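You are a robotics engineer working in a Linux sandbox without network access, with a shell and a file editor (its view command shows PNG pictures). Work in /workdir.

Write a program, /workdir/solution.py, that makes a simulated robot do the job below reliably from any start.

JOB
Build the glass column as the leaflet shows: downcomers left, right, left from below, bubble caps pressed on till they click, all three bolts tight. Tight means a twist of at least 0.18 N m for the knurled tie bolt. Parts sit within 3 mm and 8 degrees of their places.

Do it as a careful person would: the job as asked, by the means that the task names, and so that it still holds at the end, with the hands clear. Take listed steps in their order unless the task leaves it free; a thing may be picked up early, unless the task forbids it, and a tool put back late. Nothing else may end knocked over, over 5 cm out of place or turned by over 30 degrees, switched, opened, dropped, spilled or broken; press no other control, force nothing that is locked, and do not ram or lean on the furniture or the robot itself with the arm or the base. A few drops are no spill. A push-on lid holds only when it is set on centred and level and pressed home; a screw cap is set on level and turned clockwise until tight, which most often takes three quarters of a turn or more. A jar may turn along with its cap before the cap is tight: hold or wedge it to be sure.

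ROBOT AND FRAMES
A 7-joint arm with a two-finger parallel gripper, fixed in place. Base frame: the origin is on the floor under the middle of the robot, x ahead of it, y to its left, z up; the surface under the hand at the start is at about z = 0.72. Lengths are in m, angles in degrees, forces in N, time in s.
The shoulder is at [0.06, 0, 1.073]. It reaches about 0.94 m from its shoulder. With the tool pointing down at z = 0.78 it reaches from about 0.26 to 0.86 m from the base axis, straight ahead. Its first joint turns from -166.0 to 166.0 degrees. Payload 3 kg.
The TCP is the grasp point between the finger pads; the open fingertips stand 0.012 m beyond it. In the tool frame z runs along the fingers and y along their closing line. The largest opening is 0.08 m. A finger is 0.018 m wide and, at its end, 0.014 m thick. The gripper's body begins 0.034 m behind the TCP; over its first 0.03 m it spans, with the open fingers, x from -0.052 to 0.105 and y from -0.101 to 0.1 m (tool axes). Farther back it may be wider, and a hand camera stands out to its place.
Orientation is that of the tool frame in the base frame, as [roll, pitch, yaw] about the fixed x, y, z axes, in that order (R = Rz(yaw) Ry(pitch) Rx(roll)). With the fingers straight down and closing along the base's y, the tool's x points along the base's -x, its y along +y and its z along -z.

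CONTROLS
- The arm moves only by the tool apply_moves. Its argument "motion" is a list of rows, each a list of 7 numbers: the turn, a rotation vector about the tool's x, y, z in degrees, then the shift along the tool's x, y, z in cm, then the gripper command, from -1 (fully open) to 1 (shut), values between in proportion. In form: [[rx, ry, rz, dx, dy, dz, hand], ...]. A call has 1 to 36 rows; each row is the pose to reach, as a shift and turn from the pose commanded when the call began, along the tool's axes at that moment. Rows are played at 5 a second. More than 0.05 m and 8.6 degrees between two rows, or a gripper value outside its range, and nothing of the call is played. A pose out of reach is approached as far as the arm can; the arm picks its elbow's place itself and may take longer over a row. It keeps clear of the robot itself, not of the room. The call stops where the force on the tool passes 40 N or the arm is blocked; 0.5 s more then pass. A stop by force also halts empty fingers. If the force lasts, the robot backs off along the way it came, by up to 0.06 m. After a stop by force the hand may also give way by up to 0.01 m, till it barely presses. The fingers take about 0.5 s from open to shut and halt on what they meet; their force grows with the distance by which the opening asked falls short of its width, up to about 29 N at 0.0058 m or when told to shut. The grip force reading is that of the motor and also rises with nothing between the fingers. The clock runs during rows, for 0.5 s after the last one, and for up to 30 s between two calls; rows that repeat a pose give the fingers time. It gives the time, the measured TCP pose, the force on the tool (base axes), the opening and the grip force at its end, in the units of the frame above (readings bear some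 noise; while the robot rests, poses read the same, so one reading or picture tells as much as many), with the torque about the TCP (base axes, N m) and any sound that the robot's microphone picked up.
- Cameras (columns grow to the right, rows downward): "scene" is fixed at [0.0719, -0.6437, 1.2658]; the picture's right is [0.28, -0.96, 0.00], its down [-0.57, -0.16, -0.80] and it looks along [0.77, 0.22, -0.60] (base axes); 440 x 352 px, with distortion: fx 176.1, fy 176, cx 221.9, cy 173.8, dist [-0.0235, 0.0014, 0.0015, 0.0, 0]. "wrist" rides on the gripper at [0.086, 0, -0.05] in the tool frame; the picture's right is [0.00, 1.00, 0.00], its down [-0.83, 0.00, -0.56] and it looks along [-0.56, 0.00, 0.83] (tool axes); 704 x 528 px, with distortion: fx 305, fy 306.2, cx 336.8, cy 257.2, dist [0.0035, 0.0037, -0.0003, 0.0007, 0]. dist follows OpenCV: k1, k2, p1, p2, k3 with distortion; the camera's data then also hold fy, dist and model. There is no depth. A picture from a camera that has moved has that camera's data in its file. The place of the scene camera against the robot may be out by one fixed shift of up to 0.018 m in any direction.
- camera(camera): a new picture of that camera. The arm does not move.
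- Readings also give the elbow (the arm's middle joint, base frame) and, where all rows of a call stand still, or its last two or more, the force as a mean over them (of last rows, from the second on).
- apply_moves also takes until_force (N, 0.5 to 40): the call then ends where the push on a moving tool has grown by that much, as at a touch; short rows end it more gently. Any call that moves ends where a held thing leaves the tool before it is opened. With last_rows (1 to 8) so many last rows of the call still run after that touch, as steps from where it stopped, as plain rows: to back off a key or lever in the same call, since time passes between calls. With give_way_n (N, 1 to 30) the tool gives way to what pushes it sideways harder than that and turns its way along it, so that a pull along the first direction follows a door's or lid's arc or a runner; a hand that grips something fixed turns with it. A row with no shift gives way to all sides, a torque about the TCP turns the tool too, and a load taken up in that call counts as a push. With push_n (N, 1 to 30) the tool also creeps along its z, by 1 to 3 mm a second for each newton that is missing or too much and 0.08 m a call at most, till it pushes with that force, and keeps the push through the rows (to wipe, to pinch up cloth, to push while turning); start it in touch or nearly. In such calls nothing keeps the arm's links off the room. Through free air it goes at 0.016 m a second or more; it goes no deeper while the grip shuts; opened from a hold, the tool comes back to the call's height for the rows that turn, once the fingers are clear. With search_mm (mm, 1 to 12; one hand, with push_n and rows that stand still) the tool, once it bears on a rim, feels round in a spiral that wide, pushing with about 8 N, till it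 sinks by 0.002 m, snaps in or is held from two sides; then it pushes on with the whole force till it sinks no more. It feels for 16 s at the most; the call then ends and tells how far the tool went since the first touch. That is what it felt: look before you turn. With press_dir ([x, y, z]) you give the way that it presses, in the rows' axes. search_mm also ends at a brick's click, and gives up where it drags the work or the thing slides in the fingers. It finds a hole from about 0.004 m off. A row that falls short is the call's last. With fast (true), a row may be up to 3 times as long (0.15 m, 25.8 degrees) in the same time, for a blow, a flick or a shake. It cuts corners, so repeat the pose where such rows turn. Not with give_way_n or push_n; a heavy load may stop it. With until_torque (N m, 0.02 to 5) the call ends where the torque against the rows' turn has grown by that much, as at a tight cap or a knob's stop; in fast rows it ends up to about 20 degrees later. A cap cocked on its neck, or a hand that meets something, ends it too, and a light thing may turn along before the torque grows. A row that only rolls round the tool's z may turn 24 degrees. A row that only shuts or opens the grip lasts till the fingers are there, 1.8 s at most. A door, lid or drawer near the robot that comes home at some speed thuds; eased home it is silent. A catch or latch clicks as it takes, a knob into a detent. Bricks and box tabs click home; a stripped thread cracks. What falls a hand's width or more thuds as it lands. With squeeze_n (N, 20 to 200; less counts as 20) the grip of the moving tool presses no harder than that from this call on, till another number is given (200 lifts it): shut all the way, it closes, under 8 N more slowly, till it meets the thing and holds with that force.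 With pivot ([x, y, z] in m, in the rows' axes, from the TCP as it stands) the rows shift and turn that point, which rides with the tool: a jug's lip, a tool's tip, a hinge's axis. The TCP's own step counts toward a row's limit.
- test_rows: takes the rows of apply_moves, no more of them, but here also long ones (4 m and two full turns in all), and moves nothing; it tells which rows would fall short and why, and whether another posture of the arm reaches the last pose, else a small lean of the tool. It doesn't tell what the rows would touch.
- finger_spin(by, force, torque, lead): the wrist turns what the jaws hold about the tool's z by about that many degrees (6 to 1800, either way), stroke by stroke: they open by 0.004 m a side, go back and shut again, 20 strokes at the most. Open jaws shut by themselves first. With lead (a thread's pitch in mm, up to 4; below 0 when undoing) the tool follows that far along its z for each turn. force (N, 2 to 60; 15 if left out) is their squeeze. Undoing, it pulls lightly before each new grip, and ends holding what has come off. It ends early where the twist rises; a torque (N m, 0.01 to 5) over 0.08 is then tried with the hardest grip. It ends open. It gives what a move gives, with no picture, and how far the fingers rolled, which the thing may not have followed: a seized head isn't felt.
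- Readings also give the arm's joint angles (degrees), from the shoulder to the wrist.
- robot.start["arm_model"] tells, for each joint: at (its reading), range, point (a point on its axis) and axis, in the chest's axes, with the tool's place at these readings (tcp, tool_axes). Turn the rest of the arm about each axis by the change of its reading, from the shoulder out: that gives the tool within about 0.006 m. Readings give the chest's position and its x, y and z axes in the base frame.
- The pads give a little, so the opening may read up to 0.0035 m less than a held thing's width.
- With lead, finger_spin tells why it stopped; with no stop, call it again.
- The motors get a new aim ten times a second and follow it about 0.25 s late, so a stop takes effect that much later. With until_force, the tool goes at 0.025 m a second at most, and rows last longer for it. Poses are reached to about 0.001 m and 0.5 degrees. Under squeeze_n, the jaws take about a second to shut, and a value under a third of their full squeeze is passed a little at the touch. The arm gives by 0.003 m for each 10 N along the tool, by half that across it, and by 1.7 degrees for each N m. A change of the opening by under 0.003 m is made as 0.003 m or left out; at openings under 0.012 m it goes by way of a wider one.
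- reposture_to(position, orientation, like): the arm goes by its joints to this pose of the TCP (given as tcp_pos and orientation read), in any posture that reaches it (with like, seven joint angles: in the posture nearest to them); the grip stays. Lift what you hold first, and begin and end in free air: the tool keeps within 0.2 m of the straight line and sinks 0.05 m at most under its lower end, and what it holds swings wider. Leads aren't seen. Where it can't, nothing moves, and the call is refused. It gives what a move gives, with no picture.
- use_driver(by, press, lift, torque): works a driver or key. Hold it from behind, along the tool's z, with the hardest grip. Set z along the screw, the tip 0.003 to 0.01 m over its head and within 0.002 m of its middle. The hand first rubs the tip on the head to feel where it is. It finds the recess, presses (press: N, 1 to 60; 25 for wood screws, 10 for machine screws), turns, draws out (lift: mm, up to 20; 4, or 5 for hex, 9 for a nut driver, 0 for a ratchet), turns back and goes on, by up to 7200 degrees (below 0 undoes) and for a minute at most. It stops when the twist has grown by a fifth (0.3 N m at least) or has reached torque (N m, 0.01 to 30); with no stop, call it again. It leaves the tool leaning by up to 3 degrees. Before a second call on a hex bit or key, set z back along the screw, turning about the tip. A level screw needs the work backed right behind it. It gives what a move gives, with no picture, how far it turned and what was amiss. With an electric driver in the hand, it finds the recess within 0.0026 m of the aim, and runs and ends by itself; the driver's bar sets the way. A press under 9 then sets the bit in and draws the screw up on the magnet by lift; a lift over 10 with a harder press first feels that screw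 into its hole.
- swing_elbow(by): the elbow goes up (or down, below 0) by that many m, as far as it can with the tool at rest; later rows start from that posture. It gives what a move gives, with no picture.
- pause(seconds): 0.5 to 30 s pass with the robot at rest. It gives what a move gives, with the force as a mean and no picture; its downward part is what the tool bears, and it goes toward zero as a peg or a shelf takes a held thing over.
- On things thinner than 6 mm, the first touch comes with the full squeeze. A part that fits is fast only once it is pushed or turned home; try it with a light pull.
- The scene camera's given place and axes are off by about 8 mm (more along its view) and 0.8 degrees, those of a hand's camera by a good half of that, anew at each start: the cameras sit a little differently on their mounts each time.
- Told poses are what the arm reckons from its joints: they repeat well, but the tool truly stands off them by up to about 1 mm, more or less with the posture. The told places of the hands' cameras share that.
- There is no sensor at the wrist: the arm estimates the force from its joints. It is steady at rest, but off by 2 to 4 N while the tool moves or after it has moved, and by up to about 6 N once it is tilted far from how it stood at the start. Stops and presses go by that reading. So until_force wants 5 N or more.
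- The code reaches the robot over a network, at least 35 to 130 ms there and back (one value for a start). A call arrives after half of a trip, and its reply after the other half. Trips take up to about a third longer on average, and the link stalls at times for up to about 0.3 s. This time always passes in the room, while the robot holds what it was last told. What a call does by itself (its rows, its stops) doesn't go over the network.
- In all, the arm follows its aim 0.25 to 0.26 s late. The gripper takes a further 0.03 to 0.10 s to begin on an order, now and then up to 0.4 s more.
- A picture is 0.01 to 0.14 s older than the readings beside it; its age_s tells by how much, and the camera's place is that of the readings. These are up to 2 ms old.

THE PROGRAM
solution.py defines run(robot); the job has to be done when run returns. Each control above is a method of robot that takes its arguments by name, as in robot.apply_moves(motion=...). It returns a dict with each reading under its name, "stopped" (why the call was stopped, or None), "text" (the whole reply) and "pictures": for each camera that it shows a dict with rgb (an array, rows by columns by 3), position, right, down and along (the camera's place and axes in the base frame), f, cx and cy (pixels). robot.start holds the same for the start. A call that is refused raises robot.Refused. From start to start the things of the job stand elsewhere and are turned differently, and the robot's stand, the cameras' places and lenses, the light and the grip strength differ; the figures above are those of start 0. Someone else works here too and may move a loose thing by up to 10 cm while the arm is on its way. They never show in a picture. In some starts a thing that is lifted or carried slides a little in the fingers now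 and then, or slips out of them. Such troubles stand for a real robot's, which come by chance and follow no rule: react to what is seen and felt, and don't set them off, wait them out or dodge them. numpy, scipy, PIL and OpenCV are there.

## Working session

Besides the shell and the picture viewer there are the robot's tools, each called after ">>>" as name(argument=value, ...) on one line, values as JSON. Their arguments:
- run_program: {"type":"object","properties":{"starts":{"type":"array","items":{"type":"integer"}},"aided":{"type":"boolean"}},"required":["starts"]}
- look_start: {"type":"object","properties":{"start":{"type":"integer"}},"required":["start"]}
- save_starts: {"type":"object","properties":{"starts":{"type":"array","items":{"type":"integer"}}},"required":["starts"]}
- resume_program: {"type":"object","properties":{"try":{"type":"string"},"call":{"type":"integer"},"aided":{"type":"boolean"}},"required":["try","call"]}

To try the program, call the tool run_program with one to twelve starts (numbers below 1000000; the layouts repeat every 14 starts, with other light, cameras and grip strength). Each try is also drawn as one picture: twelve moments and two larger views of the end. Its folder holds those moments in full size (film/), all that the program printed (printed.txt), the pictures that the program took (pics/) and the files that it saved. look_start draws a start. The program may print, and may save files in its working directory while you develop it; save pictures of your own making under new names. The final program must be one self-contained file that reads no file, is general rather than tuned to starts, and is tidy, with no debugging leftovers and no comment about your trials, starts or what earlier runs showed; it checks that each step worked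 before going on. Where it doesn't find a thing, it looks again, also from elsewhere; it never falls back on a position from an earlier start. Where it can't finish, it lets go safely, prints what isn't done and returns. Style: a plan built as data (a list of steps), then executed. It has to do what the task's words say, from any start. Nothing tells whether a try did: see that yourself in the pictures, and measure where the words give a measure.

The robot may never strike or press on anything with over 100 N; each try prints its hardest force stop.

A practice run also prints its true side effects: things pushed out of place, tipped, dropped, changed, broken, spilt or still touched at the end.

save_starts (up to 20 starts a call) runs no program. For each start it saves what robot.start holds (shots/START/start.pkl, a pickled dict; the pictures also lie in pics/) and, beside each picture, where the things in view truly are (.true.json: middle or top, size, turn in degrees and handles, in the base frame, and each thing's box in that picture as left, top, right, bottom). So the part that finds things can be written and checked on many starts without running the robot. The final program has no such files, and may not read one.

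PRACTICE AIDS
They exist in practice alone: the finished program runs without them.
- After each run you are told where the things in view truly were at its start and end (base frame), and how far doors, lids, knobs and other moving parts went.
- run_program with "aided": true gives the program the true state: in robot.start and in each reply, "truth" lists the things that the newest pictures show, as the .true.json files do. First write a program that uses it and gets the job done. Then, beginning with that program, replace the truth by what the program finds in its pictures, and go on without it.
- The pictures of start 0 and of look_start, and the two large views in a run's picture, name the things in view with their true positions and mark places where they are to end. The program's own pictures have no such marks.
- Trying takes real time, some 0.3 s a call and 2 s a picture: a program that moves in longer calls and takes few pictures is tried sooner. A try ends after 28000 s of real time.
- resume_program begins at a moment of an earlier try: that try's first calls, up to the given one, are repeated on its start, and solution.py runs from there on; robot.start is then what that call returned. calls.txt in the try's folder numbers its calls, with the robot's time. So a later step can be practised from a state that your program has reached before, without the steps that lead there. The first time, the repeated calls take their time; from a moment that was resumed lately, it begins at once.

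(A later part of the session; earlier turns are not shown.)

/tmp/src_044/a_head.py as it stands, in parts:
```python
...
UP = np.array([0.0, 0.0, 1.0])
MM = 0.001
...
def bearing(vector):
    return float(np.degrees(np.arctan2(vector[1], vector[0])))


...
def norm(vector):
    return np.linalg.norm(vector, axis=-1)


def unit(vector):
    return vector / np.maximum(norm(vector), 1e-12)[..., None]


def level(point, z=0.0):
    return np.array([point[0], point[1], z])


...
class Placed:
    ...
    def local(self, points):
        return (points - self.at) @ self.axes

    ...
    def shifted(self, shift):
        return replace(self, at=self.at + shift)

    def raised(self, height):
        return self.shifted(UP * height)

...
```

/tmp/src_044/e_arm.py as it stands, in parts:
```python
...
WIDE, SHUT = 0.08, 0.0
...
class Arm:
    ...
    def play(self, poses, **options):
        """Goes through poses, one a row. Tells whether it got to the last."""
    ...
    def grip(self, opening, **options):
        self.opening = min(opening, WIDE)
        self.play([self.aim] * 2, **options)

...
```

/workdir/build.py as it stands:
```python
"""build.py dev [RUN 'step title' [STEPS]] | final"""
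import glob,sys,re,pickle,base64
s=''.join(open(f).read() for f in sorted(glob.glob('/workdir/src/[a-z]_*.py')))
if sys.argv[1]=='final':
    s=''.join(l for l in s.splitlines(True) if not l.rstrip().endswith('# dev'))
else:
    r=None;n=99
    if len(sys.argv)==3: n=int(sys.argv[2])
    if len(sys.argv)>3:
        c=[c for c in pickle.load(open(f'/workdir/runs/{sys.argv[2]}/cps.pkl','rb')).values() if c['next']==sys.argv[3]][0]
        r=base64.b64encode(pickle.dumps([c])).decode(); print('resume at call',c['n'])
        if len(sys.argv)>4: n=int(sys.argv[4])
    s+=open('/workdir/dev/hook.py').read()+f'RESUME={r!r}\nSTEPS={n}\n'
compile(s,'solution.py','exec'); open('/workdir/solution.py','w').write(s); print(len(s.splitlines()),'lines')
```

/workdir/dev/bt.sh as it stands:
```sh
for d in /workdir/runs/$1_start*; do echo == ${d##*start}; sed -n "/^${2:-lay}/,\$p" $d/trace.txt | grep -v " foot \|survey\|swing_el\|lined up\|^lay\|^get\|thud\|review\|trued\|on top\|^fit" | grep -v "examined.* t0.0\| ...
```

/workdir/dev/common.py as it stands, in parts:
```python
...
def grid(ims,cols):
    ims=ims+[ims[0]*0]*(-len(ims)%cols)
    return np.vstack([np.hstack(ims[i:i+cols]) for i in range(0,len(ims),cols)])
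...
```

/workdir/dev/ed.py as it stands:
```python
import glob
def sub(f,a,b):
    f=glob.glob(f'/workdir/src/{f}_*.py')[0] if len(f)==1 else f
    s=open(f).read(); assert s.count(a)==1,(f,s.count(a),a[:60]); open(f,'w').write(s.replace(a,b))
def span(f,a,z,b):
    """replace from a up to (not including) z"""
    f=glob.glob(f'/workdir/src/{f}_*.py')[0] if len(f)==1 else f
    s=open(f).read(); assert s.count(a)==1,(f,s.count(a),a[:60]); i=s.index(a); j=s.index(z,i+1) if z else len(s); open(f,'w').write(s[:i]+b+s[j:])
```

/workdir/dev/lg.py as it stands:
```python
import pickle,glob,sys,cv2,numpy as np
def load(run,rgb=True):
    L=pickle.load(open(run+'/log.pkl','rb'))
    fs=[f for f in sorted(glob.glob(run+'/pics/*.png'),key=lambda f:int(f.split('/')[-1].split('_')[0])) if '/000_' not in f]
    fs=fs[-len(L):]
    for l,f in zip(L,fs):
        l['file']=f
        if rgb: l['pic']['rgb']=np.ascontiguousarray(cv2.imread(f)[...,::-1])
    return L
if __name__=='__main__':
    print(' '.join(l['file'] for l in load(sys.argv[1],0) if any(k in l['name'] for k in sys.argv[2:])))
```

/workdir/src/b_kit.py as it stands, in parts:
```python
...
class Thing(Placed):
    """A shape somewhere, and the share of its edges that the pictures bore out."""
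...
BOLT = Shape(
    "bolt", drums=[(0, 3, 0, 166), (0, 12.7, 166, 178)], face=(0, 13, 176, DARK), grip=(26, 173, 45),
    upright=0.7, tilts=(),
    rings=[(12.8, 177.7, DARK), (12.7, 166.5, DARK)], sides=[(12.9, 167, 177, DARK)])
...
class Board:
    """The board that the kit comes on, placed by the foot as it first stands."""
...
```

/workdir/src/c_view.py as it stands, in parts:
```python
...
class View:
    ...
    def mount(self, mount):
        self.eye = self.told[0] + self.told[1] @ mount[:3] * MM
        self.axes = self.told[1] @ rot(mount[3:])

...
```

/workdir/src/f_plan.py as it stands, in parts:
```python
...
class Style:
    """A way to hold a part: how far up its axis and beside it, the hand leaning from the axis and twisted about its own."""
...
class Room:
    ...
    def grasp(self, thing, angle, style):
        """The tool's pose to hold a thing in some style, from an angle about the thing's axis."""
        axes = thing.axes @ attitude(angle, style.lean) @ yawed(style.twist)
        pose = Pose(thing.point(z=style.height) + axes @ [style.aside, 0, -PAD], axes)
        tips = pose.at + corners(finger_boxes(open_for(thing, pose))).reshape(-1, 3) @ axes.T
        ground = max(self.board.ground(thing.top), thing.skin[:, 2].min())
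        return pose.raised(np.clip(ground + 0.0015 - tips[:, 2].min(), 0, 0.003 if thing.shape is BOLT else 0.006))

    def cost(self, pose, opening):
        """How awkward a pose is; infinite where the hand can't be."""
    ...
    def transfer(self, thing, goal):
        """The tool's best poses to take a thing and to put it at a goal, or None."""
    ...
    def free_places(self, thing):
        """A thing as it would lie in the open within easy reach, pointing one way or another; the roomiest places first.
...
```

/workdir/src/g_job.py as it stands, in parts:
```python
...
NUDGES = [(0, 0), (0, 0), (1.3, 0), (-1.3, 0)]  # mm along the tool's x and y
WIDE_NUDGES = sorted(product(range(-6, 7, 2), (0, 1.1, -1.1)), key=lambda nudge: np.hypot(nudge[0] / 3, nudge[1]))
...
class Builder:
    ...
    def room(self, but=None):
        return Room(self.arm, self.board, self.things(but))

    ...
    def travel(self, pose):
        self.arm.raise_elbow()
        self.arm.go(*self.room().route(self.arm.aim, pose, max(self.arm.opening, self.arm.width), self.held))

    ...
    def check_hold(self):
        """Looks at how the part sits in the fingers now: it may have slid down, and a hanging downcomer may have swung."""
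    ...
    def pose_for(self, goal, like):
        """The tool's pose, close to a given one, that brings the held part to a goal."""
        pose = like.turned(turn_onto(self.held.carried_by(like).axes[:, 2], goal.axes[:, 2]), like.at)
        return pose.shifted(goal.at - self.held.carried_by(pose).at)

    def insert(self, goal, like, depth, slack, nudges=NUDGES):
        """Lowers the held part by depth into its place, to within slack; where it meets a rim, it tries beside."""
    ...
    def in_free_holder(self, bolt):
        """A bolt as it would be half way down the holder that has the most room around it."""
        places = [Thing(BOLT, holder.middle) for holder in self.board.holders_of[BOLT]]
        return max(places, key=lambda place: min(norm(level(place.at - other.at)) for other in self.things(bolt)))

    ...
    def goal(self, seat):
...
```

>>> run_program(starts=[1,2,13], aided=true)

```text
start 1: the program ran to its end; ended at 260 s after 151 calls; force stops 0; side effects: flute bolt is still touched; picture: runs/054_start1/film.png
truly, at the start (base frame, m): sight glass middle [0.769, 0.495, 0.749], turned 77.0 degrees; bubble plate middle [0.77, 0.28, 0.75], turned 90.0 degrees; brass downcomer middle [0.595, -0.04, 0.75], turned -90.0 degrees; sight glass middle [0.765, 0.38, 0.749], turned -90.0 degrees; bubble plate middle [0.68, 0.28, 0.75], turned -90.0 degrees; brass downcomer middle [0.595, -0.095, 0.75], turned -90.0 degrees; sight glass middle [0.654, 0.527, 0.749], turned 134.0 degrees; bubble plate middle [0.59, 0.28, 0.75], turned 90.0 degrees; brass downcomer middle [0.595, -0.15, 0.75], turned -90.0 degrees; sight glass middle [0.64, 0.424, 0.749], turned -154.0 degrees; three-lobed head flange middle [0.648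, -0.235, 0.757], turned -90.0 degrees; dial thermometer middle [0.812, 0.043, 0.751], turned -88.0 degrees; bubble cap middle [0.749, -0.011, 0.741], turned -17.0 degrees; bubble cap middle [0.64, -0.094, 0.741], turned -168.0 degrees; bubble cap middle [0.738, -0.177, 0.741], turned -37.0 degrees; knurled tie bolt middle [0.77, -0.05, 0.821], turned -90.0 degrees
truly, at the end (base frame, m): sight glass middle [0.769, 0.495, 0.749], turned 77.0 degrees; bubble plate middle [0.77, 0.28, 0.75], turned 90.0 degrees; brass downcomer middle [0.595, -0.04, 0.75], turned -90.0 degrees; sight glass middle [0.765, 0.38, 0.749], turned -90.0 degrees; bubble plate middle [0.68, 0.28, 0.75], turned -90.0 degrees; brass downcomer middle [0.595, -0.095, 0.75], turned -90.0 degrees; sight glass middle [0.654, 0.527, 0.749], turned 134.0 degrees; bubble plate middle [0.59, 0.28, 0.75], turned 90.0 degrees; brass downcomer middle [0.595, -0.15, 0.75], turned -90.0 degrees; sight glass middle [0.64, 0.424, 0.749], turned -154.0 degrees; three-lobed head flange middle [0.648, -0.235, 0.757], turned -90.0 degrees; dial thermometer middle [0.812, 0.043, 0.751], turned -88.0 degrees; bubble cap middle [0.749, -0.011, 0.741], turned -17.0 degrees; bubble cap middle [0.64, -0.094, 0.741], turned -168.0 degrees; bubble cap middle [0.738, -0.177, 0.741], turned -37.0 degrees; knurled tie bolt middle [0.77, -0.05, 0.821], turned -90.0 degrees
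 GOT | GOT | GOT |the column is built

start 2: the program ran to its end; ended at 293 s after 184 calls; force stops 0; side effects: none; picture: runs/054_start2/film.png
truly, at the start (base frame, m): sight glass middle [0.904, -0.207, 0.749], turned -37.0 degrees; bubble plate middle [0.742, -0.346, 0.75], turned 45.0 degrees; brass downcomer middle [0.392, -0.449, 0.75], turned -135.0 degrees; sight glass middle [0.825, -0.284, 0.749], turned -114.0 degrees; bubble plate middle [0.679, -0.283, 0.75], turned -135.0 degrees; brass downcomer middle [0.354, -0.488, 0.75], turned -135.0 degrees; sight glass middle [0.785, -0.092, 0.749], turned -75.0 degrees; bubble plate middle [0.615, -0.219, 0.75], turned 45.0 degrees; brass downcomer middle [0.315, -0.527, 0.75], turned -135.0 degrees; sight glass middle [0.739, -0.202, 0.749], turned -135.0 degrees; three-lobed head flange middle [0.292, -0.624, 0.757], turned -135.0 degrees; dial thermometer middle [0.676, -0.158, 0.751], turned -51.0 degrees; bubble cap middle [0.435, -0.491, 0.741], turned -135.0 degrees; bubble cap middle [0.396, -0.53, 0.741], turned -135.0 degrees; bubble cap middle [0.357, -0.569, 0.741], turned -135.0 degrees; knurled tie bolt middle [0.509, -0.58, 0.821], turned -135.0 degrees
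truly, at the end (base frame, m): sight glass middle [0.904, -0.207, 0.749], turned -37.0 degrees; bubble plate middle [0.742, -0.346, 0.75], turned 45.0 degrees; brass downcomer middle [0.392, -0.449, 0.75], turned -135.0 degrees; sight glass middle [0.825, -0.284, 0.749], turned -114.0 degrees; bubble plate middle [0.679, -0.283, 0.75], turned -135.0 degrees; brass downcomer middle [0.354, -0.488, 0.75], turned -135.0 degrees; sight glass middle [0.785, -0.092, 0.749], turned -75.0 degrees; bubble plate middle [0.615, -0.219, 0.75], turned 45.0 degrees; brass downcomer middle [0.315, -0.527, 0.75], turned -135.0 degrees; sight glass middle [0.739, -0.202, 0.749], turned -135.0 degrees; three-lobed head flange middle [0.292, -0.624, 0.757], turned -135.0 degrees; dial thermometer middle [0.676, -0.158, 0.751], turned -51.0 degrees; bubble cap middle [0.435, -0.491, 0.741], turned -135.0 degrees; bubble cap middle [0.396, -0.53, 0.741], turned -135.0 degrees; bubble cap middle [0.357, -0.569, 0.741], turned -135.0 degrees; knurled tie bolt middle [0.509, -0.58, 0.821], turned -135.0 degrees
 GOT | the bolt is no longer where it was | the hand can't get at the bolt |not done: get, lay, get

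start 13: the program ran to its end; ended at 315 s after 192 calls; force stops 0; side effects: flute bolt is still touched; picture: runs/054_start13/film.png
truly, at the start (base frame, m): sight glass middle [0.912, -0.17, 0.749], turned -135.0 degrees; bubble plate middle [0.778, -0.311, 0.75], turned 45.0 degrees; brass downcomer middle [0.428, -0.414, 0.75], turned -135.0 degrees; sight glass middle [0.845, -0.237, 0.749], turned -135.0 degrees; bubble plate middle [0.714, -0.247, 0.75], turned -135.0 degrees; brass downcomer middle [0.389, -0.453, 0.75], turned -135.0 degrees; sight glass middle [0.821, -0.052, 0.749], turned -100.0 degrees; bubble plate middle [0.651, -0.184, 0.75], turned 45.0 degrees; brass downcomer middle [0.35, -0.491, 0.75], turned -135.0 degrees; sight glass middle [0.758, -0.144, 0.749], turned 100.0 degrees; three-lobed head flange middle [0.327, -0.589, 0.757], turned -135.0 degrees; dial thermometer middle [0.6, -0.511, 0.751], turned 44.0 degrees; bubble cap middle [0.471, -0.44, 0.741], turned 33.0 degrees; bubble cap middle [0.431, -0.495, 0.741], turned -135.0 degrees; bubble cap middle [0.392, -0.534, 0.741], turned -135.0 degrees; knurled tie bolt middle [0.545, -0.544, 0.821], turned -135.0 degrees
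truly, at the end (base frame, m): sight glass middle [0.912, -0.17, 0.749], turned -135.0 degrees; bubble plate middle [0.778, -0.311, 0.75], turned 45.0 degrees; brass downcomer middle [0.428, -0.414, 0.75], turned -135.0 degrees; sight glass middle [0.845, -0.237, 0.749], turned -135.0 degrees; bubble plate middle [0.714, -0.247, 0.75], turned -135.0 degrees; brass downcomer middle [0.389, -0.453, 0.75], turned -135.0 degrees; sight glass middle [0.821, -0.052, 0.749], turned -100.0 degrees; bubble plate middle [0.651, -0.184, 0.75], turned 45.0 degrees; brass downcomer middle [0.35, -0.491, 0.75], turned -135.0 degrees; sight glass middle [0.758, -0.144, 0.749], turned 100.0 degrees; three-lobed head flange middle [0.327, -0.589, 0.757], turned -135.0 degrees; dial thermometer middle [0.6, -0.511, 0.751], turned 44.0 degrees; bubble cap middle [0.471, -0.44, 0.741], turned 33.0 degrees; bubble cap middle [0.431, -0.495, 0.741], turned -135.0 degrees; bubble cap middle [0.392, -0.534, 0.741], turned -135.0 degrees; knurled tie bolt middle [0.545, -0.544, 0.821], turned -135.0 degrees
 GOT | GOT | GOT |the column is built
```

```bash
cd /workdir; sh dev/bt.sh 054 lay 30
```

```text
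== 1
73 113s way 8.19 h90 l-32 h61 l55|77 132s examined  s81 t86.8 err[-1.2,0.2,-0.0] T87|77 132s way 8.15 h90 l-32 h61 l55|82 139s in hand  s0 t87.0 err[-0.2,0.3,-0.2] T87|86 149s lowered [ 0.02 -0.56 -1.63] [ 1.5 -0.7 -0.3]|  GOT|126 209s way 8.24 h73 l-32 h44 l55|130 226s examined  s77 t86.8 err[-2.4,0.6,-0.0] T87|130 226s way 8.21 h73 l-32 h44 l55|135 233s in hand  s0 t87.0 err[-0.5,-0.9,-0.4] T87|139 243s lowered [ 0.03  0.16 -0.61] [1.2 0.  0. ]|145 250s examined  s87 t1.2 err[1.8,-171.4,0.5] T0|  GOT|the column is built|
== 13
73 108s way 8.21 h50 l-32 h21 l55|77 127s examined  s96 t86.8 err[-158.6,284.1,-93.0] T0|77 127s way 8.17 h50 l-32 h21 l55|86 142s lowered [ 0.28 -1.43 21.8 ] [-1.2  0.5  0.1]|90 146s lowered [ 0.41  0.26 21.7 ] [0.3 1.  2.5]|96 154s lowered [-0.44 -0.32 -0.7 ] [ 0.5 -1.6 -0.9]|  GOT|157 249s way 8.20 h57 l-32 h27 l55|161 271s examined  s87 t86.8 err[-186.6,299.5,-93.0] T0|161 271s way 8.15 h57 l-32 h27 l55|170 286s lowered [-0.21 -0.5  21.53] [ 0.9 -1.3  0.5]|174 290s lowered [ 0.36 -0.52 22.13] [1.8 0.4 0.7]|180 299s lowered [-0.19 -0.38 -1.07] [0.  0.4 1.6]|186 307s examined  s78 t0.9 err[-118.2,-122.2,0.1] T0|  GOT|the column is built|
== 2
97 156s way 8.38 h-126 l-32 h-6 l55|101 176s examined  s77 t86.8 err[-246.2,177.3,-93.0] T0|101 176s way 8.32 h-126 l-32 h-6 l55|110 192s lowered [ 0.18 -0.36 23.71] [0.9 1.2 2. ]|114 196s lowered [ 0.43  0.26 23.51] [-0.3  0.1  1.4]|118 200s lowered [ 0.02  0.02 23.51] [0.1 0.4 1.6]|122 204s lowered [-0.04  0.24 23.31] [-0.9 -0.3  1.2]|126 208s lowered [-0.21  0.03 23.11] [-0.6 -0.3  2. ]|132 214s lowered [ 0.02 -1.14 23.21] [ 0.1 -0.2  0.8]|136 218s lowered [ 0.15 -0.65 23.31] [-0.9  0.2  1.2]|140 222s lowered [-0.1  -0.68 23.11] [0.4 0.1 1.8]|145 228s lowered [ 0.33 -0.39 22.91] [ 0.  -0.1  0.8]|149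 232s lowered [ 0.39 -0.42 22.91] [ 0.4 -0.4  2.9]|153 238s lowered [-0.64 -0.3  -1.19] [-2.9  1.1  1.3]|155 241s way 0.68 h-15 l5 h-30 l5|  the bolt is no longer where it was|  the hand can't get at the bolt|not done: get, lay, get|
```

```bash
cd /workdir; sed -n '/153 238s/,$p' runs/054_start2/trace.txt | sed 's/survey.*ther/survey.. ther/' | cut -c1-700; cd dev; python - <<'EOF'
from common import *
L=load('/workdir/runs/054_start2'); S=[l for l in L if l['n'] in(106,108,151,157,158,159,160)]+L[-2:]
print([l['n'] for l in S]); cv2.imwrite('/tmp/o.png',grid([cv2.resize(l['pic']['rgb'],(469,352)) for l in S],3)[...,::-1])
EOF
```

```text
    . 153 238s lowered [-0.64 -0.3  -1.19] [-2.9  1.1  1.3]
   ! call 154 None {'heard': 'thud'} [0.3766, -0.6987, 0.8373] [-2.7, 1.7, 2.5] 0.016
    . 155 241s way 0.68 h-15 l5 h-30 l5
    . 159 245s examined bolt[380.2,-694.8,748.8] s6 t0.0 err[-128.6,-115.2,16.8] T0 y120/-135;
  the bolt is no longer where it was
get
    . 174 0s swing_elbow -32.1 -32.1 [0.  0.2 0. ] [0. 0. 0.] 0.08 0.08 None
    . 177 0s swing_elbow -37.4 -19.2 [ 0.   0.3 -0.2] [0. 0. 0.] 0.08 0.08 None
    . 183 278s foot foot[530.3,-374.6,732.0] s90 t0.0; [ 0.11 -0.2   0.  ] 0.01
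    . 183 278s survey.. ther[675.7,-157.6,733.0] s63 t0.0 err[-0.2,0.1,1.0] T0 y161/-51; down[392.3,-449.3,734.7] s91 t0.0 err[0.5,-0.7,0.7] T0; down[314.5,-526.2,734.9] s88 t0.0 err[-0.4,0.5,0.9] T0; down[353.5,-487.6,734.8] s87 t0.0 err[-0.3,0.0,0.8] T0; cap[396.4,-529.8,732.9] s61 t0.0 err[0.6,-0.2,0.9] T0; cap[435.3,-491.2,732.2] s61 t0.0 err[0.4,-0.6,0.2] T0; cap[357.5,-568.5,732.3] s43 t0.0 err[0.7,0.2,0.3] T0;
  the hand can't get at the bolt
not done: get, lay, get
[106, 108, 151, 157, 159, 181, 183]
```

View /tmp/o.png

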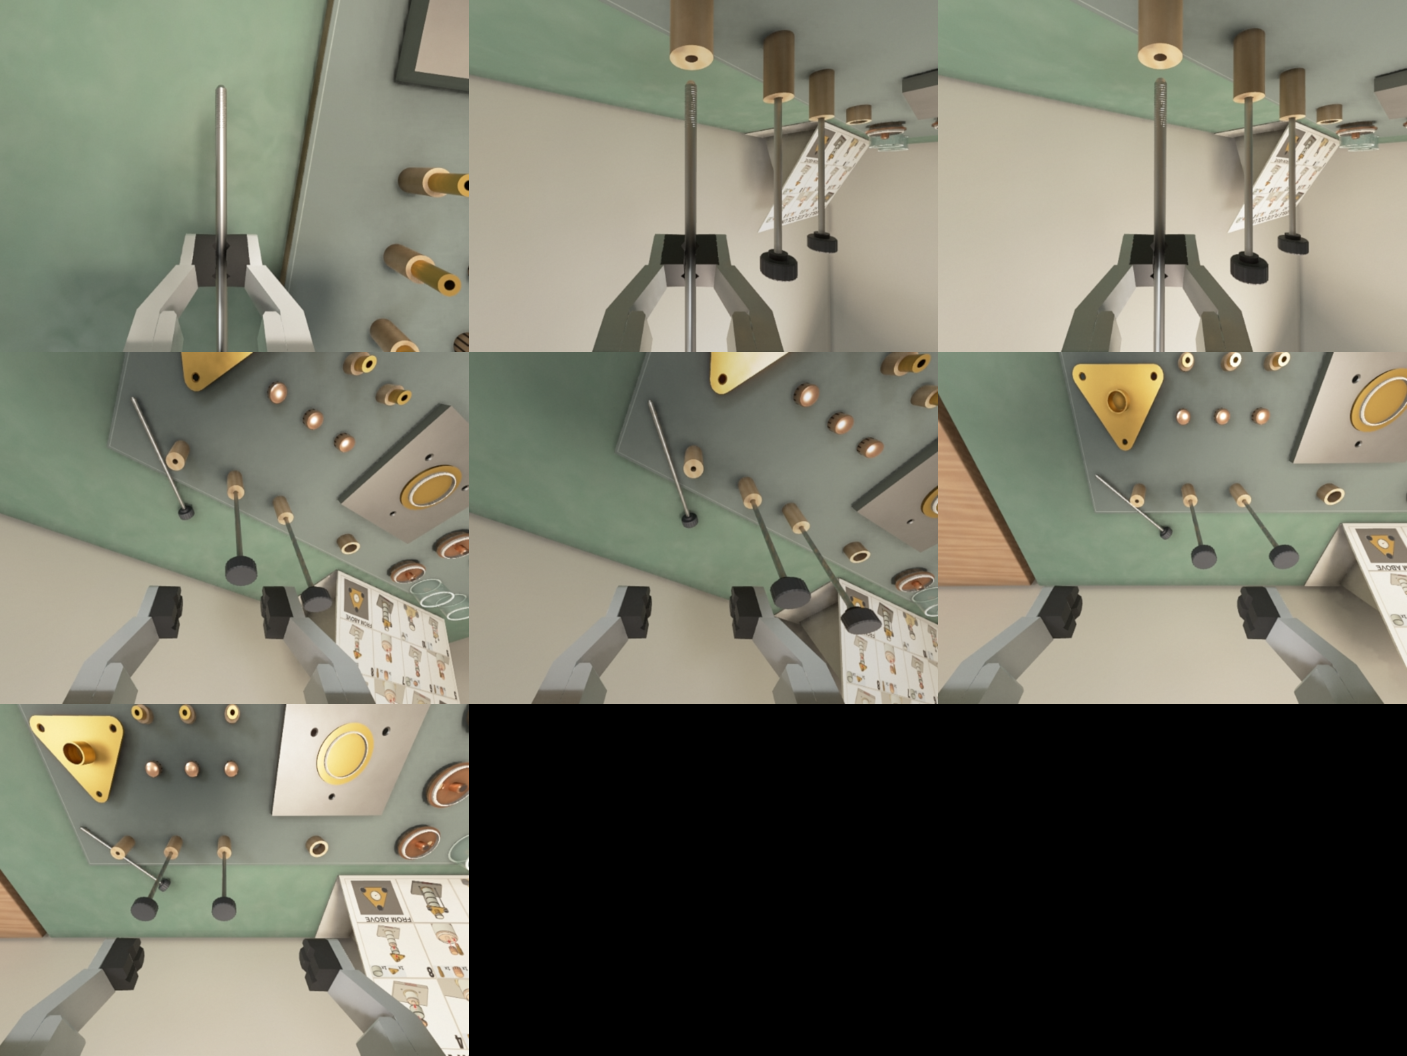

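```bash
cd /workdir/dev; cat > /tmp/e6.py <<'EOF'
import sys; sys.path.insert(0,'/workdir/dev')
from ed import sub,span
span('g','NUDGES = [(0, 0), (0, 0)','\n\n@dataclass','''NUDGES = (0, 0, 1.2, -1.2)  # mm, level and across the fingers' closing line
''')
sub('g','slack, nudges=NUDGES):','slack):')
sub('g','for nudge in nudges:','for nudge in NUDGES:')
sub('g','level(like.axes @ [*nudge, 0]) * MM','unit(level(like.axes[:, 0])) * nudge * MM')
sub('g',', WIDE_NUDGES if drop > 0.01 else NUDGES)',')')
EOF
python /tmp/e6.py && python - <<'EOF' && cd .. && python build.py dev 19 && cat dev/boltr.py >> solution.py && python -c "compile(open('solution.py').read(),'s','exec')" && grep -n NUDGES src/*.py
import json
p=json.load(open('/workdir/runs/049_start5308/pics/000_wrist.json'))['position']
open('boltr.py','w').write('''
# ---- bolts dropped on the way
_ins=Builder.insert; _done=set()
def _dropping(self,goal,like,depth,slack):
    arm=self.arm; k=len(self.built)
    if goal.shape is BOLT and depth>.1 and k not in _done and k!=16 and norm(np.array(SPY.start['pictures']['wrist']['position'])-%r)>1e-4:
        _done.add(k); rng=np.random.default_rng(int(abs(arm.mount[0])*1e4)+k)
        top=self.pose_for(goal,like).raised(depth+.015); self.travel(top.shifted(level(arm.aim.at-top.at)*rng.uniform(.4,.8)).raised(-.1))
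        arm.grip(.04); arm.play([arm.aim]*8); arm.grip(SHUT); print('  DROP'); self.check_hold()
    _ins(self,goal,like,depth,slack)
Builder.insert=_dropping
_att=attempt
def attempt(b,s): return _att(b,s,4)
'''%p)
EOF
```

```text
1627 lines
src/g_job.py:15:NUDGES = (0, 0, 1.2, -1.2)  # mm, level and across the fingers' closing line
src/g_job.py:257:        for nudge in NUDGES:
```

>>> run_program(starts=[5308,3,13], aided=true)

```text
start 5308: the program ran to its end; ended at 607 s after 435 calls; force stops 0; side effects: none; picture: runs/055_start5308/film.png
truly, at the start (base frame, m): sight glass middle [0.904, -0.207, 0.749], turned -37.0 degrees; bubble plate middle [0.742, -0.346, 0.75], turned 45.0 degrees; sight glass middle [0.825, -0.284, 0.749], turned -114.0 degrees; bubble plate middle [0.679, -0.283, 0.75], turned -135.0 degrees; brass downcomer middle [0.354, -0.488, 0.75], turned -135.0 degrees; sight glass middle [0.785, -0.092, 0.749], turned -75.0 degrees; bubble plate middle [0.615, -0.219, 0.75], turned 45.0 degrees; brass downcomer middle [0.315, -0.527, 0.75], turned -135.0 degrees; sight glass middle [0.739, -0.202, 0.749], turned -135.0 degrees; three-lobed head flange middle [0.292, -0.624, 0.757], turned -135.0 degrees; dial thermometer middle [0.676, -0.158, 0.751], turned -51.0 degrees; bubble cap middle [0.435, -0.491, 0.741], turned -135.0 degrees; bubble cap middle [0.396, -0.53, 0.741], turned -135.0 degrees; bubble cap middle [0.357, -0.569, 0.741], turned -135.0 degrees; knurled tie bolt middle [0.509, -0.58, 0.821], turned -135.0 degrees; knurled tie bolt middle [0.449, -0.64, 0.821], turned -135.0 degrees
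truly, at the end (base frame, m): sight glass middle [0.531, -0.375, 0.88], turned -157.0 degrees; bubble plate middle [0.53, -0.375, 0.866], turned 44.0 degrees; sight glass middle [0.531, -0.376, 0.806], turned -72.0 degrees; bubble plate middle [0.531, -0.375, 0.792], turned 42.0 degrees; sight glass middle [0.53, -0.375, 0.843], turned -121.0 degrees; bubble plate middle [0.53, -0.376, 0.829], turned -135.0 degrees; sight glass middle [0.531, -0.375, 0.769], turned -150.0 degrees; three-lobed head flange middle [0.54, -0.384, 0.91], turned -135.0 degrees; dial thermometer middle [0.676, -0.158, 0.751], turned -51.0 degrees; knurled tie bolt middle [0.567, -0.412, 0.834], turned -150.0 degrees; knurled tie bolt middle [0.544, -0.325, 0.834], turned -60.0 degrees; knurled tie bolt middle [0.48, -0.388, 0.834], turned -120.0 degrees; column foot middle [0.534, -0.378, 0.744], turned -135.0 degrees; column kit board middle [0.552, -0.396, 0.748], turned -135.0 degrees
 the plate does not sit as it should |the column is built

start 3: the program ran to its end; ended at 918 s after 596 calls; force stops 0; side effects: none; picture: runs/055_start3/film.png
truly, at the start (base frame, m): sight glass middle [0.79, 0.495, 0.749], turned 127.0 degrees; bubble plate middle [0.77, 0.28, 0.75], turned 90.0 degrees; brass downcomer middle [0.595, -0.04, 0.75], turned -90.0 degrees; sight glass middle [0.765, 0.38, 0.749], turned -90.0 degrees; bubble plate middle [0.68, 0.28, 0.75], turned -90.0 degrees; brass downcomer middle [0.599, -0.081, 0.75], turned 13.0 degrees; sight glass middle [0.674, 0.518, 0.749], turned 71.0 degrees; bubble plate middle [0.59, 0.28, 0.75], turned 90.0 degrees; brass downcomer middle [0.595, -0.15, 0.75], turned -90.0 degrees; sight glass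 middle [0.624, 0.407, 0.749], turned 131.0 degrees; three-lobed head flange middle [0.648, -0.235, 0.757], turned -90.0 degrees; dial thermometer middle [0.709, -0.115, 0.751], turned -138.0 degrees; bubble cap middle [0.629, -0.033, 0.741], turned 24.0 degrees; bubble cap middle [0.655, -0.095, 0.741], turned -90.0 degrees; bubble cap middle [0.655, -0.15, 0.741], turned -90.0 degrees; knurled tie bolt middle [0.77, -0.05, 0.821], turned -90.0 degrees
truly, at the end (base frame, m): sight glass middle [0.641, 0.11, 0.88], turned 11.0 degrees; bubble plate middle [0.641, 0.11, 0.866], turned 90.0 degrees; sight glass middle [0.64, 0.11, 0.769], turned -105.0 degrees; bubble plate middle [0.64, 0.111, 0.792], turned 90.0 degrees; sight glass middle [0.641, 0.11, 0.843], turned 102.0 degrees; bubble plate middle [0.64, 0.11, 0.829], turned -89.0 degrees; sight glass middle [0.64, 0.11, 0.806], turned 108.0 degrees; three-lobed head flange middle [0.654, 0.11, 0.91], turned -90.0 degrees; dial thermometer middle [0.709, -0.115, 0.751], turned -138.0 degrees; knurled tie bolt middle [0.821, 0.076, 0.735], turned -55.0 degrees; knurled tie bolt middle [0.692, 0.11, 0.834], turned -76.0 degrees; knurled tie bolt middle [0.614, 0.155, 0.834], turned -16.0 degrees; column foot middle [0.645, 0.11, 0.744], turned -90.0 degrees; column kit board middle [0.67, 0.11, 0.748], turned -90.0 degrees; column leaflet middle [0.945, 0.39, 0.853], turned -90.0 degrees
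 stopped in row 4: the held thing left the tool | the glass is no longer where it was | DROP | the bolt has left the fingers | the hand can't get at the bolt | the hand can't get at the bolt | no bolt is to be seen | no bolt is to be seen |not done: fit bolt 3

start 13: the program ran to its end; ended at 900 s after 606 calls; force stops 0; side effects: none; picture: runs/055_start13/film.png
truly, at the start (base frame, m): sight glass middle [0.912, -0.17, 0.749], turned -135.0 degrees; bubble plate middle [0.778, -0.311, 0.75], turned 45.0 degrees; brass downcomer middle [0.428, -0.414, 0.75], turned -135.0 degrees; sight glass middle [0.845, -0.237, 0.749], turned -135.0 degrees; bubble plate middle [0.714, -0.247, 0.75], turned -135.0 degrees; brass downcomer middle [0.389, -0.453, 0.75], turned -135.0 degrees; sight glass middle [0.821, -0.052, 0.749], turned -100.0 degrees; bubble plate middle [0.651, -0.184, 0.75], turned 45.0 degrees; brass downcomer middle [0.35, -0.491, 0.75], turned -135.0 degrees; sight glass middle [0.758, -0.144, 0.749], turned 100.0 degrees; three-lobed head flange middle [0.327, -0.589, 0.757], turned -135.0 degrees; dial thermometer middle [0.6, -0.511, 0.751], turned 44.0 degrees; bubble cap middle [0.471, -0.44, 0.741], turned 33.0 degrees; bubble cap middle [0.431, -0.495, 0.741], turned -135.0 degrees; bubble cap middle [0.392, -0.534, 0.741], turned -135.0 degrees; knurled tie bolt middle [0.545, -0.544, 0.821], turned -135.0 degrees
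truly, at the end (base frame, m): sight glass middle [0.566, -0.339, 0.88], turned 104.0 degrees; bubble plate middle [0.566, -0.338, 0.866], turned 45.0 degrees; sight glass middle [0.566, -0.339, 0.806], turned -104.0 degrees; bubble plate middle [0.566, -0.339, 0.792], turned 45.0 degrees; sight glass middle [0.566, -0.338, 0.843], turned -114.0 degrees; bubble plate middle [0.566, -0.339, 0.829], turned -135.0 degrees; sight glass middle [0.566, -0.339, 0.769], turned 85.0 degrees; three-lobed head flange middle [0.575, -0.348, 0.91], turned -135.0 degrees; dial thermometer middle [0.6, -0.511, 0.751], turned 44.0 degrees; knurled tie bolt middle [0.508, -0.453, 0.74], turned -141.0 degrees; knurled tie bolt middle [0.603, -0.376, 0.834], turned -121.0 degrees; knurled tie bolt middle [0.579, -0.289, 0.834], turned -105.0 degrees; column foot middle [0.57, -0.343, 0.744], turned -135.0 degrees; column kit board middle [0.587, -0.361, 0.748], turned -135.0 degrees; column leaflet middle [0.969, -0.35, 0.853], turned -135.0 degrees
 the fingers did not close on the glass | DROP | the bolt has left the fingers | the bolt does not go into its place | the hand can't get at the bolt | the hand can't get at the bolt | the hand can't get at the bolt | the hand can't get at the bolt |not done: fit bolt 3
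```

```bash
cd /workdir; sh dev/bt.sh 055 "fit bolt 1" 45
```

```text
== 13
  DROP|  the bolt has left the fingers|404 566s in hand  s60 t0.2 err[-23.7,-151.7,131.3] T87|406 570s in hand  s60 t0.8 err[95.1,82.0,266.7] T87|412 583s lowered [ 0.47 -0.07  0.25] [-0.9 -0.5  2.6]|418 589s placed  s82 t0.0 err[94.8,76.8,94.1] T87|427 606s in hand  s56 t0.1 err[-83.8,-212.1,131.8] T87|429 610s in hand  s56 t0.9 err[71.3,167.9,265.7] T87|431 614s lowered [  0.2    1.87 154.15] [-0.2  0.  -3.2]|433 615s in hand  s56 t0.9 err[71.2,167.5,265.7] T87|439 629s lowered [ 0.2  -0.73  3.15] [-1.2  0.4  6.7]|442 633s in hand  s12 t1.1 err[70.1,167.9,266.1] T87|448 647s lowered [-0.   -0.13  3.15] [-0.8 -0.9  1.3]|450 650s in hand  s12 t0.8 err[70.0,169.3,265.6] T87|454 656s lowered [  0.1    2.17 157.15] [ 1.4 -0.4  4.2]|  the bolt does not go into its place|457 661s in hand  s0 t0.3 err[-84.7,-210.1,137.9] T87|460 665s lowered [-0.05 -0.4  45.1 ] [-0.2 -0.3  0. ]|462 666s in hand  s4 t0.2 err[-83.9,-211.8,140.7] T87|464 669s lowered [-0.35 -0.4  45.  ] [-0.7 -0.8  2. ]|466 670s in hand  s4 t0.2 err[-83.8,-212.5,141.3] T87|470 677s lowered [-0.35 -0.5   0.2 ] [0.5 2.3 2.8]|503 725s examined  s78 t1.2 err[-81.9,-210.7,81.0] T87|508 733s in hand  s62 t1.3 err[-82.3,-211.0,130.8] T87|510 737s in hand  s62 t0.5 err[70.5,164.5,265.8] T87|516 751s lowered [ 0.76 -0.13 -0.28] [ 0.9 -0.7  2.4]|522 756s placed  s80 t0.0 err[70.7,163.6,94.6] T87|  the hand can't get at the bolt|  the hand can't get at the bolt|  the hand can't get at the bolt|  the hand can't get at the bolt|not done: fit bolt 3|
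== 3
  DROP|  the bolt has left the fingers|431 657s lowered [-0.43 -0.12  0.43] [1.3 0.1 1.5]|437 662s placed  s82 t0.0 err[0.1,-0.1,0.5] T0|454 697s lowered [-0.44  0.21  0.68] [0.  1.6 0.8]|460 702s placed  s75 t0.0 err[0.4,0.2,0.3] T0|  the hand can't get at the bolt|  the hand can't get at the bolt|  no bolt is to be seen|  no bolt is to be seen|not done: fit bolt 3|
== 5308
384 535s lowered [-0.08 -0.29  0.4 ] [-1.  -0.7  0.3]|390 540s placed  s77 t0.0 err[0.2,0.6,0.6] T0|405 566s lowered [-0.13 -0.47  0.33] [-1.   0.7  3.7]|411 571s placed  s74 t0.0 err[-0.2,0.3,0.9] T0|428 601s lowered [-0.15 -0.37  0.66] [-0.4  1.1  0.4]|434 606s placed  s62 t0.0 err[-64.0,-63.4,0.6] T0|the column is built|
```

```bash
cd /workdir/dev; cat t_b2.py; sed -n 1,96p ../src/f_plan.py; grep -o "bolt\[[^;]*;" ../runs/055_start3/trace.txt | tail -8
```

```text
from t_b0 import *
import time
fa,fx,ka,kx=pickle.load(open('/tmp/bolt5308.pkl','rb'))
class R: pass
r=R(); r.start=pickle.load(open('/workdir/shots/0/start.pkl','rb'))
loc=Thing(BOLT,ka,kx).seen_from(foot); kn=[k.seen_from(foot) for k in known[1:]]
for s in (2,0,6,1):
    at,yaw=kit_of(s); f=Thing(FOOT,at,yawed(yaw)); b=Builder(r); b.board=Board(f); b.built={'foot':f,**{i:k.carried_by(f) for i,k in enumerate(kn)}}
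    t=loc.carried_by(f); b.loose=[t,Thing(THERMOMETER,f.point(-.05,.255))]; goal=Thing(BOLT,b.thread(LOBES[2]))
    for _ in range(2):
        t0=time.time(); w=b.way(t,goal)
        if not w: print(s,'none'); break
        print(s,(f.local(w[0].middle)*1000).round(),round(w[0].tilt),round(bearing(w[0].axes[:,2])-yaw),hl(w[1],yaw),hl(w[2],yaw),'grip z',(t.local(w[1].point(z=PAD))*1000).round(),'%.1fs'%(time.time()-t0))
        t=b.loose[0]=w[0]
# ---------------------------------------------------------------- room for the hand

PAD = 0.007  # from the TCP to where the pads bear on a part
HAND = [[(-0.025, -0.104, -0.105), (0.025, 0.104, -0.031)],   # boxes in the tool frame: body,
        [(-0.035, -0.06, -0.105), (0.035, 0.06, -0.031)],
        [(-0.055, -0.02, -0.083), (-0.03, 0.02, -0.042)],     # bracket,
        [(0.03, -0.019, -0.088), (0.111, 0.019, -0.043)],     # camera,
        [(-0.033, -0.093, -0.153), (0.033, 0.0, -0.105)],     # plug
        [(-0.048, -0.025, -0.28), (0.048, 0.025, -0.105)],    # and wrist
        [(-0.04, -0.046, -0.28), (0.04, 0.046, -0.105)]]
GIRTH = 0.06  # the radius of the forearm and of the housing to the left of the wrist
HEADROOM = 0.045  # over the board, where the small parts stand


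def grip_width(thing, pose):
    """How wide a thing is between the fingers: from end to end, across a thin stem, or across its handle."""
    if abs(thing.axes[:, 2] @ pose.axes[:, 1]) > 0.7:
        return thing.shape.height
    _, radius, _, length = thing.shape.drums[0]
    if thing.shape in (DOWNCOMER, BOLT) and thing.local(pose.point(z=PAD))[2] < (length - 6) * MM:
        return 2 * radius * MM
    return thing.shape.grip[0] * MM


def open_for(thing, pose):
    return min(grip_width(thing, pose) + 0.01, WIDE)


@dataclass(frozen=True, order=True)
class Style:
    """A way to hold a part: how far up its axis and beside it, the hand leaning from the axis and twisted about its own."""
    penalty: float
    lean: float
    height: float
    twist: float = 0.0
    aside: float = 0.0


def styles_for(thing, goal):
    """The ways to hold a thing for a goal, the best first. If it is only to be laid elsewhere, any hold will do."""
    shape, styles = thing.shape, []
    if thing.lying_bolt:
        holds = product((90, -90), (0.12, 0.08, 0.05, 0.02)) if goal.fallen else [(55, 0.08), (60, 0.08)]
        return sorted(Style(20 * (0.12 - height), lean, height) for lean, height in holds)
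    most = 90 if thing.fallen else shape.grip[2]
    for lean in range(-most, most + 1, 5):
        dip = 0.005 * (np.cos(np.radians(lean)) - 1) + 0.009 * abs(np.sin(np.radians(lean)))  # of leaning fingertips
        styles.append(Style(abs(abs(lean) - goal.tilt) / 8, lean, shape.grip[1] * MM + (0 if thing.fallen else dip)))
    if thing.fallen and goal.fallen and shape.tilts[0] == 90:
        for side in (-90, 90):
            styles += [Style(1 + 4 * bool(aside), 90, shape.height / 2, side, aside) for aside in (0, -0.007, 0.007)]
            styles += [Style(4, side, share * shape.height) for share in (0, 0.15, 0.5, 1)]
    return sorted(styles)


class Room:
    """The things that the hand has to keep clear of, each as if it reached down to the table."""

    def __init__(self, arm, board, things):
        self.arm, self.board = arm, board
        points = np.vstack([board.leaflet] + [thing.skin for thing in board.holders + things])
        points = points[np.argsort(-points[:, 2])]
        self.tops = points[np.unique(np.rint(points[:, :2] / 0.002), axis=0, return_index=True)[1]]
        points = np.vstack([self.tops - UP * drop for drop in np.arange(0, 0.3, 0.02)])
        self.points = points[points[:, 2] > board.frame.at[2]]

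    def gaps(self, pose, opening, held=None, below=0.02):
        """The distances of the near points and of the ground from the hand, what it holds and the forearm."""
        boxes = np.array(finger_boxes(opening) + HAND)
        lowest = pose.at + corners(boxes).reshape(-1, 3) @ pose.axes.T
        local = pose.local(self.points)
        local = local[(norm(local[:, :2]) < 0.14) & (self.points[:, 2] > lowest[:, 2].min() - below)]
        gaps = [norm(np.maximum(np.maximum(boxes[:, :1] - local, local - boxes[:, 1:]), 0)).min(0)]
        wrist, axle = self.arm.wrist(pose)
        housing = np.linspace(wrist, wrist + 0.09 * axle, 4)
        forearm = np.vstack([housing + self.arm.forearm(pose) * up for up in (0, 0.06, 0.12)] + [pose.point(z=-0.207) + 0.03 * axle])
        tall = self.tops[self.tops[:, 2] > forearm[:, 2].min() - 0.1]
        gaps += [lowest[:, 2] - self.board.ground(lowest), norm(tall - forearm[:, None]).min(0) - GIRTH]
        if held:
            local, shape = held.carried_by(pose).local(self.points), held.shape
            gaps.append(np.maximum(norm(local[:, :2]) - shape.extent, abs(local[:, 2] - shape.height / 2) - shape.height / 2))
        return np.concatenate(gaps)

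    def clear(self, poses, opening, held=None, margin=0.01):
        return all(self.gaps(pose, opening, held).min() > margin for pose in poses)

    def route(self, start, end, opening, held=None):
        """Waypoints straight up, across at the lowest safe height, and straight down."""
        near = norm((end.at - start.at)[:2]) < 0.01
        over, hanging = [start, end], start.at[2] - held.carried_by(start).skin[:, 2].min() if held else 0.012
        lowest = 0 if near else self.board.frame.at[2] + HEADROOM + hanging
        for height in max(start.at[2], end.at[2], lowest) + np.arange(0, 0.4, 0.015):
            over = [self.arm.lifted(pose, height) for pose in over]
            if self.clear(self.arm.between(*over, 0.012, 6), opening, held, 0.004 if near else 0.012):
                return [*over, end]
        raise Trouble("there is no clear way for the hand")
bolt[691.5,110.1,744.9] s82 t0.0 err[0.1,-0.1,0.5] T0 y-0/-76;
bolt[769.9,-219.9,731.7] s85 t0.0 err[0.5,-0.1,0.3] T0 y-0/-90;
bolt[769.9,-219.8,782.3] s72 t0.1 err[0.6,-0.2,0.8] T0 y0/-90;
bolt[769.9,-219.8,782.4] s72 t0.1 err[0.6,-0.2,1.0] T0 y0/-90;
bolt[613.8,155.7,915.0] s76 t0.2 err[0.8,-0.5,0.6] T0 y75/-15;
bolt[613.8,155.7,915.0] s76 t0.2 err[0.8,-0.5,0.6] T0 y75/-15;
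bolt[613.7,155.4,744.7] s75 t0.0 err[0.4,0.2,0.3] T0 y-0/-16;
bolt[747.6,25.5,736.6] s98 t91.5 err[0.7,-0.4,-0.1] T91 y-58/-55;
```

```bash
cd /workdir/dev; cat > t_b6.py <<'EOF'
from common import *
import re
class R: pass
U=lambda p:Thing(globals()[p[0].upper()],*p[1:]); ims=[]
for s in (13,3):
    run=f'/workdir/runs/055_start{s}'; c=list(pickle.load(open(run+'/cps.pkl','rb')).values())[-1]
    r=R(); r.start=pickle.load(open('/workdir/shots/0/start.pkl','rb')); b=Builder(r); b.board=Board(U(c['board'])); b.built={k:U(t) for k,t in c['built'].items()}; b.loose=[U(t) for t in c['loose']]
    f=b.built['foot']; L=load(run); ims+=[L[-i]['pic']['rgb'] for i in (1,4)]
    for t in b.loose:
        if not t.lying_bolt: continue
        print(s,(f.local(t.at)*1000).round(),(f.local(t.top)*1000).round(),t.score); room=b.room(t); g=b.in_free_holder(t)
        print(' places',sum(bool(room.transfer(p,g)) for p in room.free_places(t)))
        print([(l,h,a,round(k,1)) for l in (55,70,90,110,125,-125,-110,-90,-70,-55) for h in (.15,.12,.08,.05,.02) for a in (-30,-15,0,15,30) for o in (0,180) if (k:=room.cost(room.grasp(t,bearing(-UP@t.axes)+a+o,Style(0,l,h)),.016))<99][:24])
cv2.imwrite('/tmp/o.png',cv2.resize(grid(ims,2)[...,::-1],None,fx=.7,fy=.7))
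EOF
timeout 120 python t_b6.py | sed 's/np.float64//g'
```

```text
13 [ 125. -142.    3.] [ -48. -100.   13.] 0.5973451327433629
 places 16
[(-110, 0.08, 0, (5.5))]
3 [107. -83.   5.] [255.  15.   1.] 0.9425837320574163
 places 16
[]
```

View /tmp/o.png

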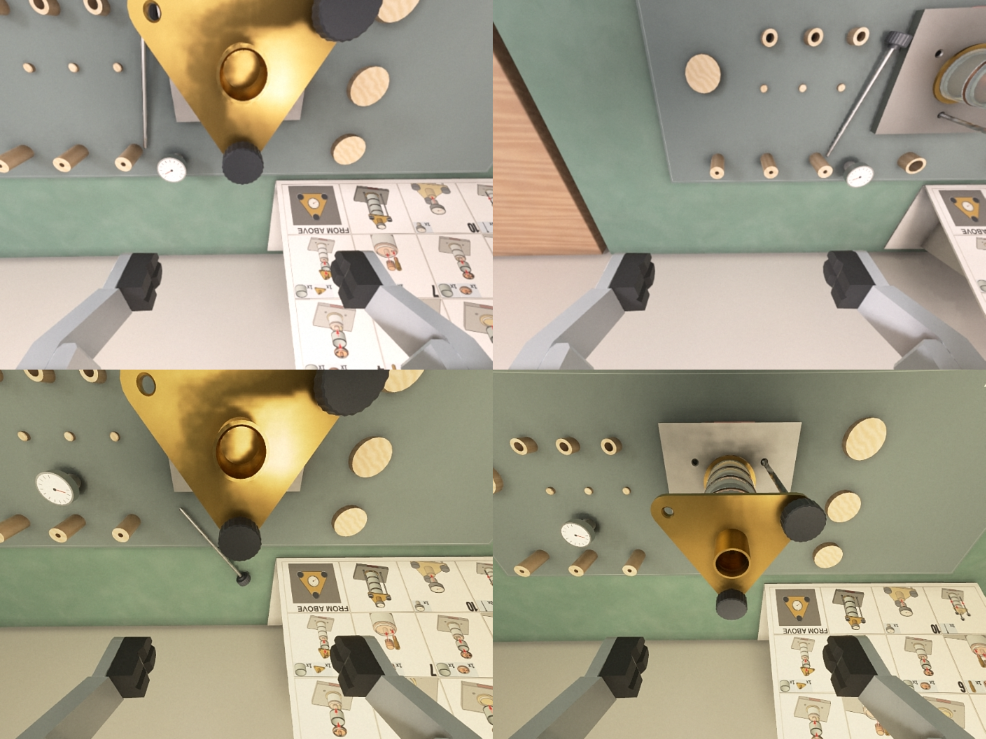

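```bash
cd /workdir; mv src /tmp/src_bolt && cp -r /tmp/src_044 src && python build.py final && cmp solution.py /tmp/solution_044.py && cmp solution.py runs/049_start5308/solution.py && echo same; grep -nE "truth|open\(|pickle|trace\(|# dev|imwrite|start [0-9]|TODO" solution.py; grep -n "print(" solution.py; awk 'length>130' solution.py | wc -l; ls runs | grep -c "start70[0-9][0-9]"
```

```text
1451 lines
same
1296:                print(f"  {trouble}")
1328:            print(f"  {trouble}")
1436:        print(title)
1441:            print(f"  {trouble}")
1451:    print("not done: " + ", ".join(title for title, _, _ in plan) if plan else "the column is built")
5
0
```

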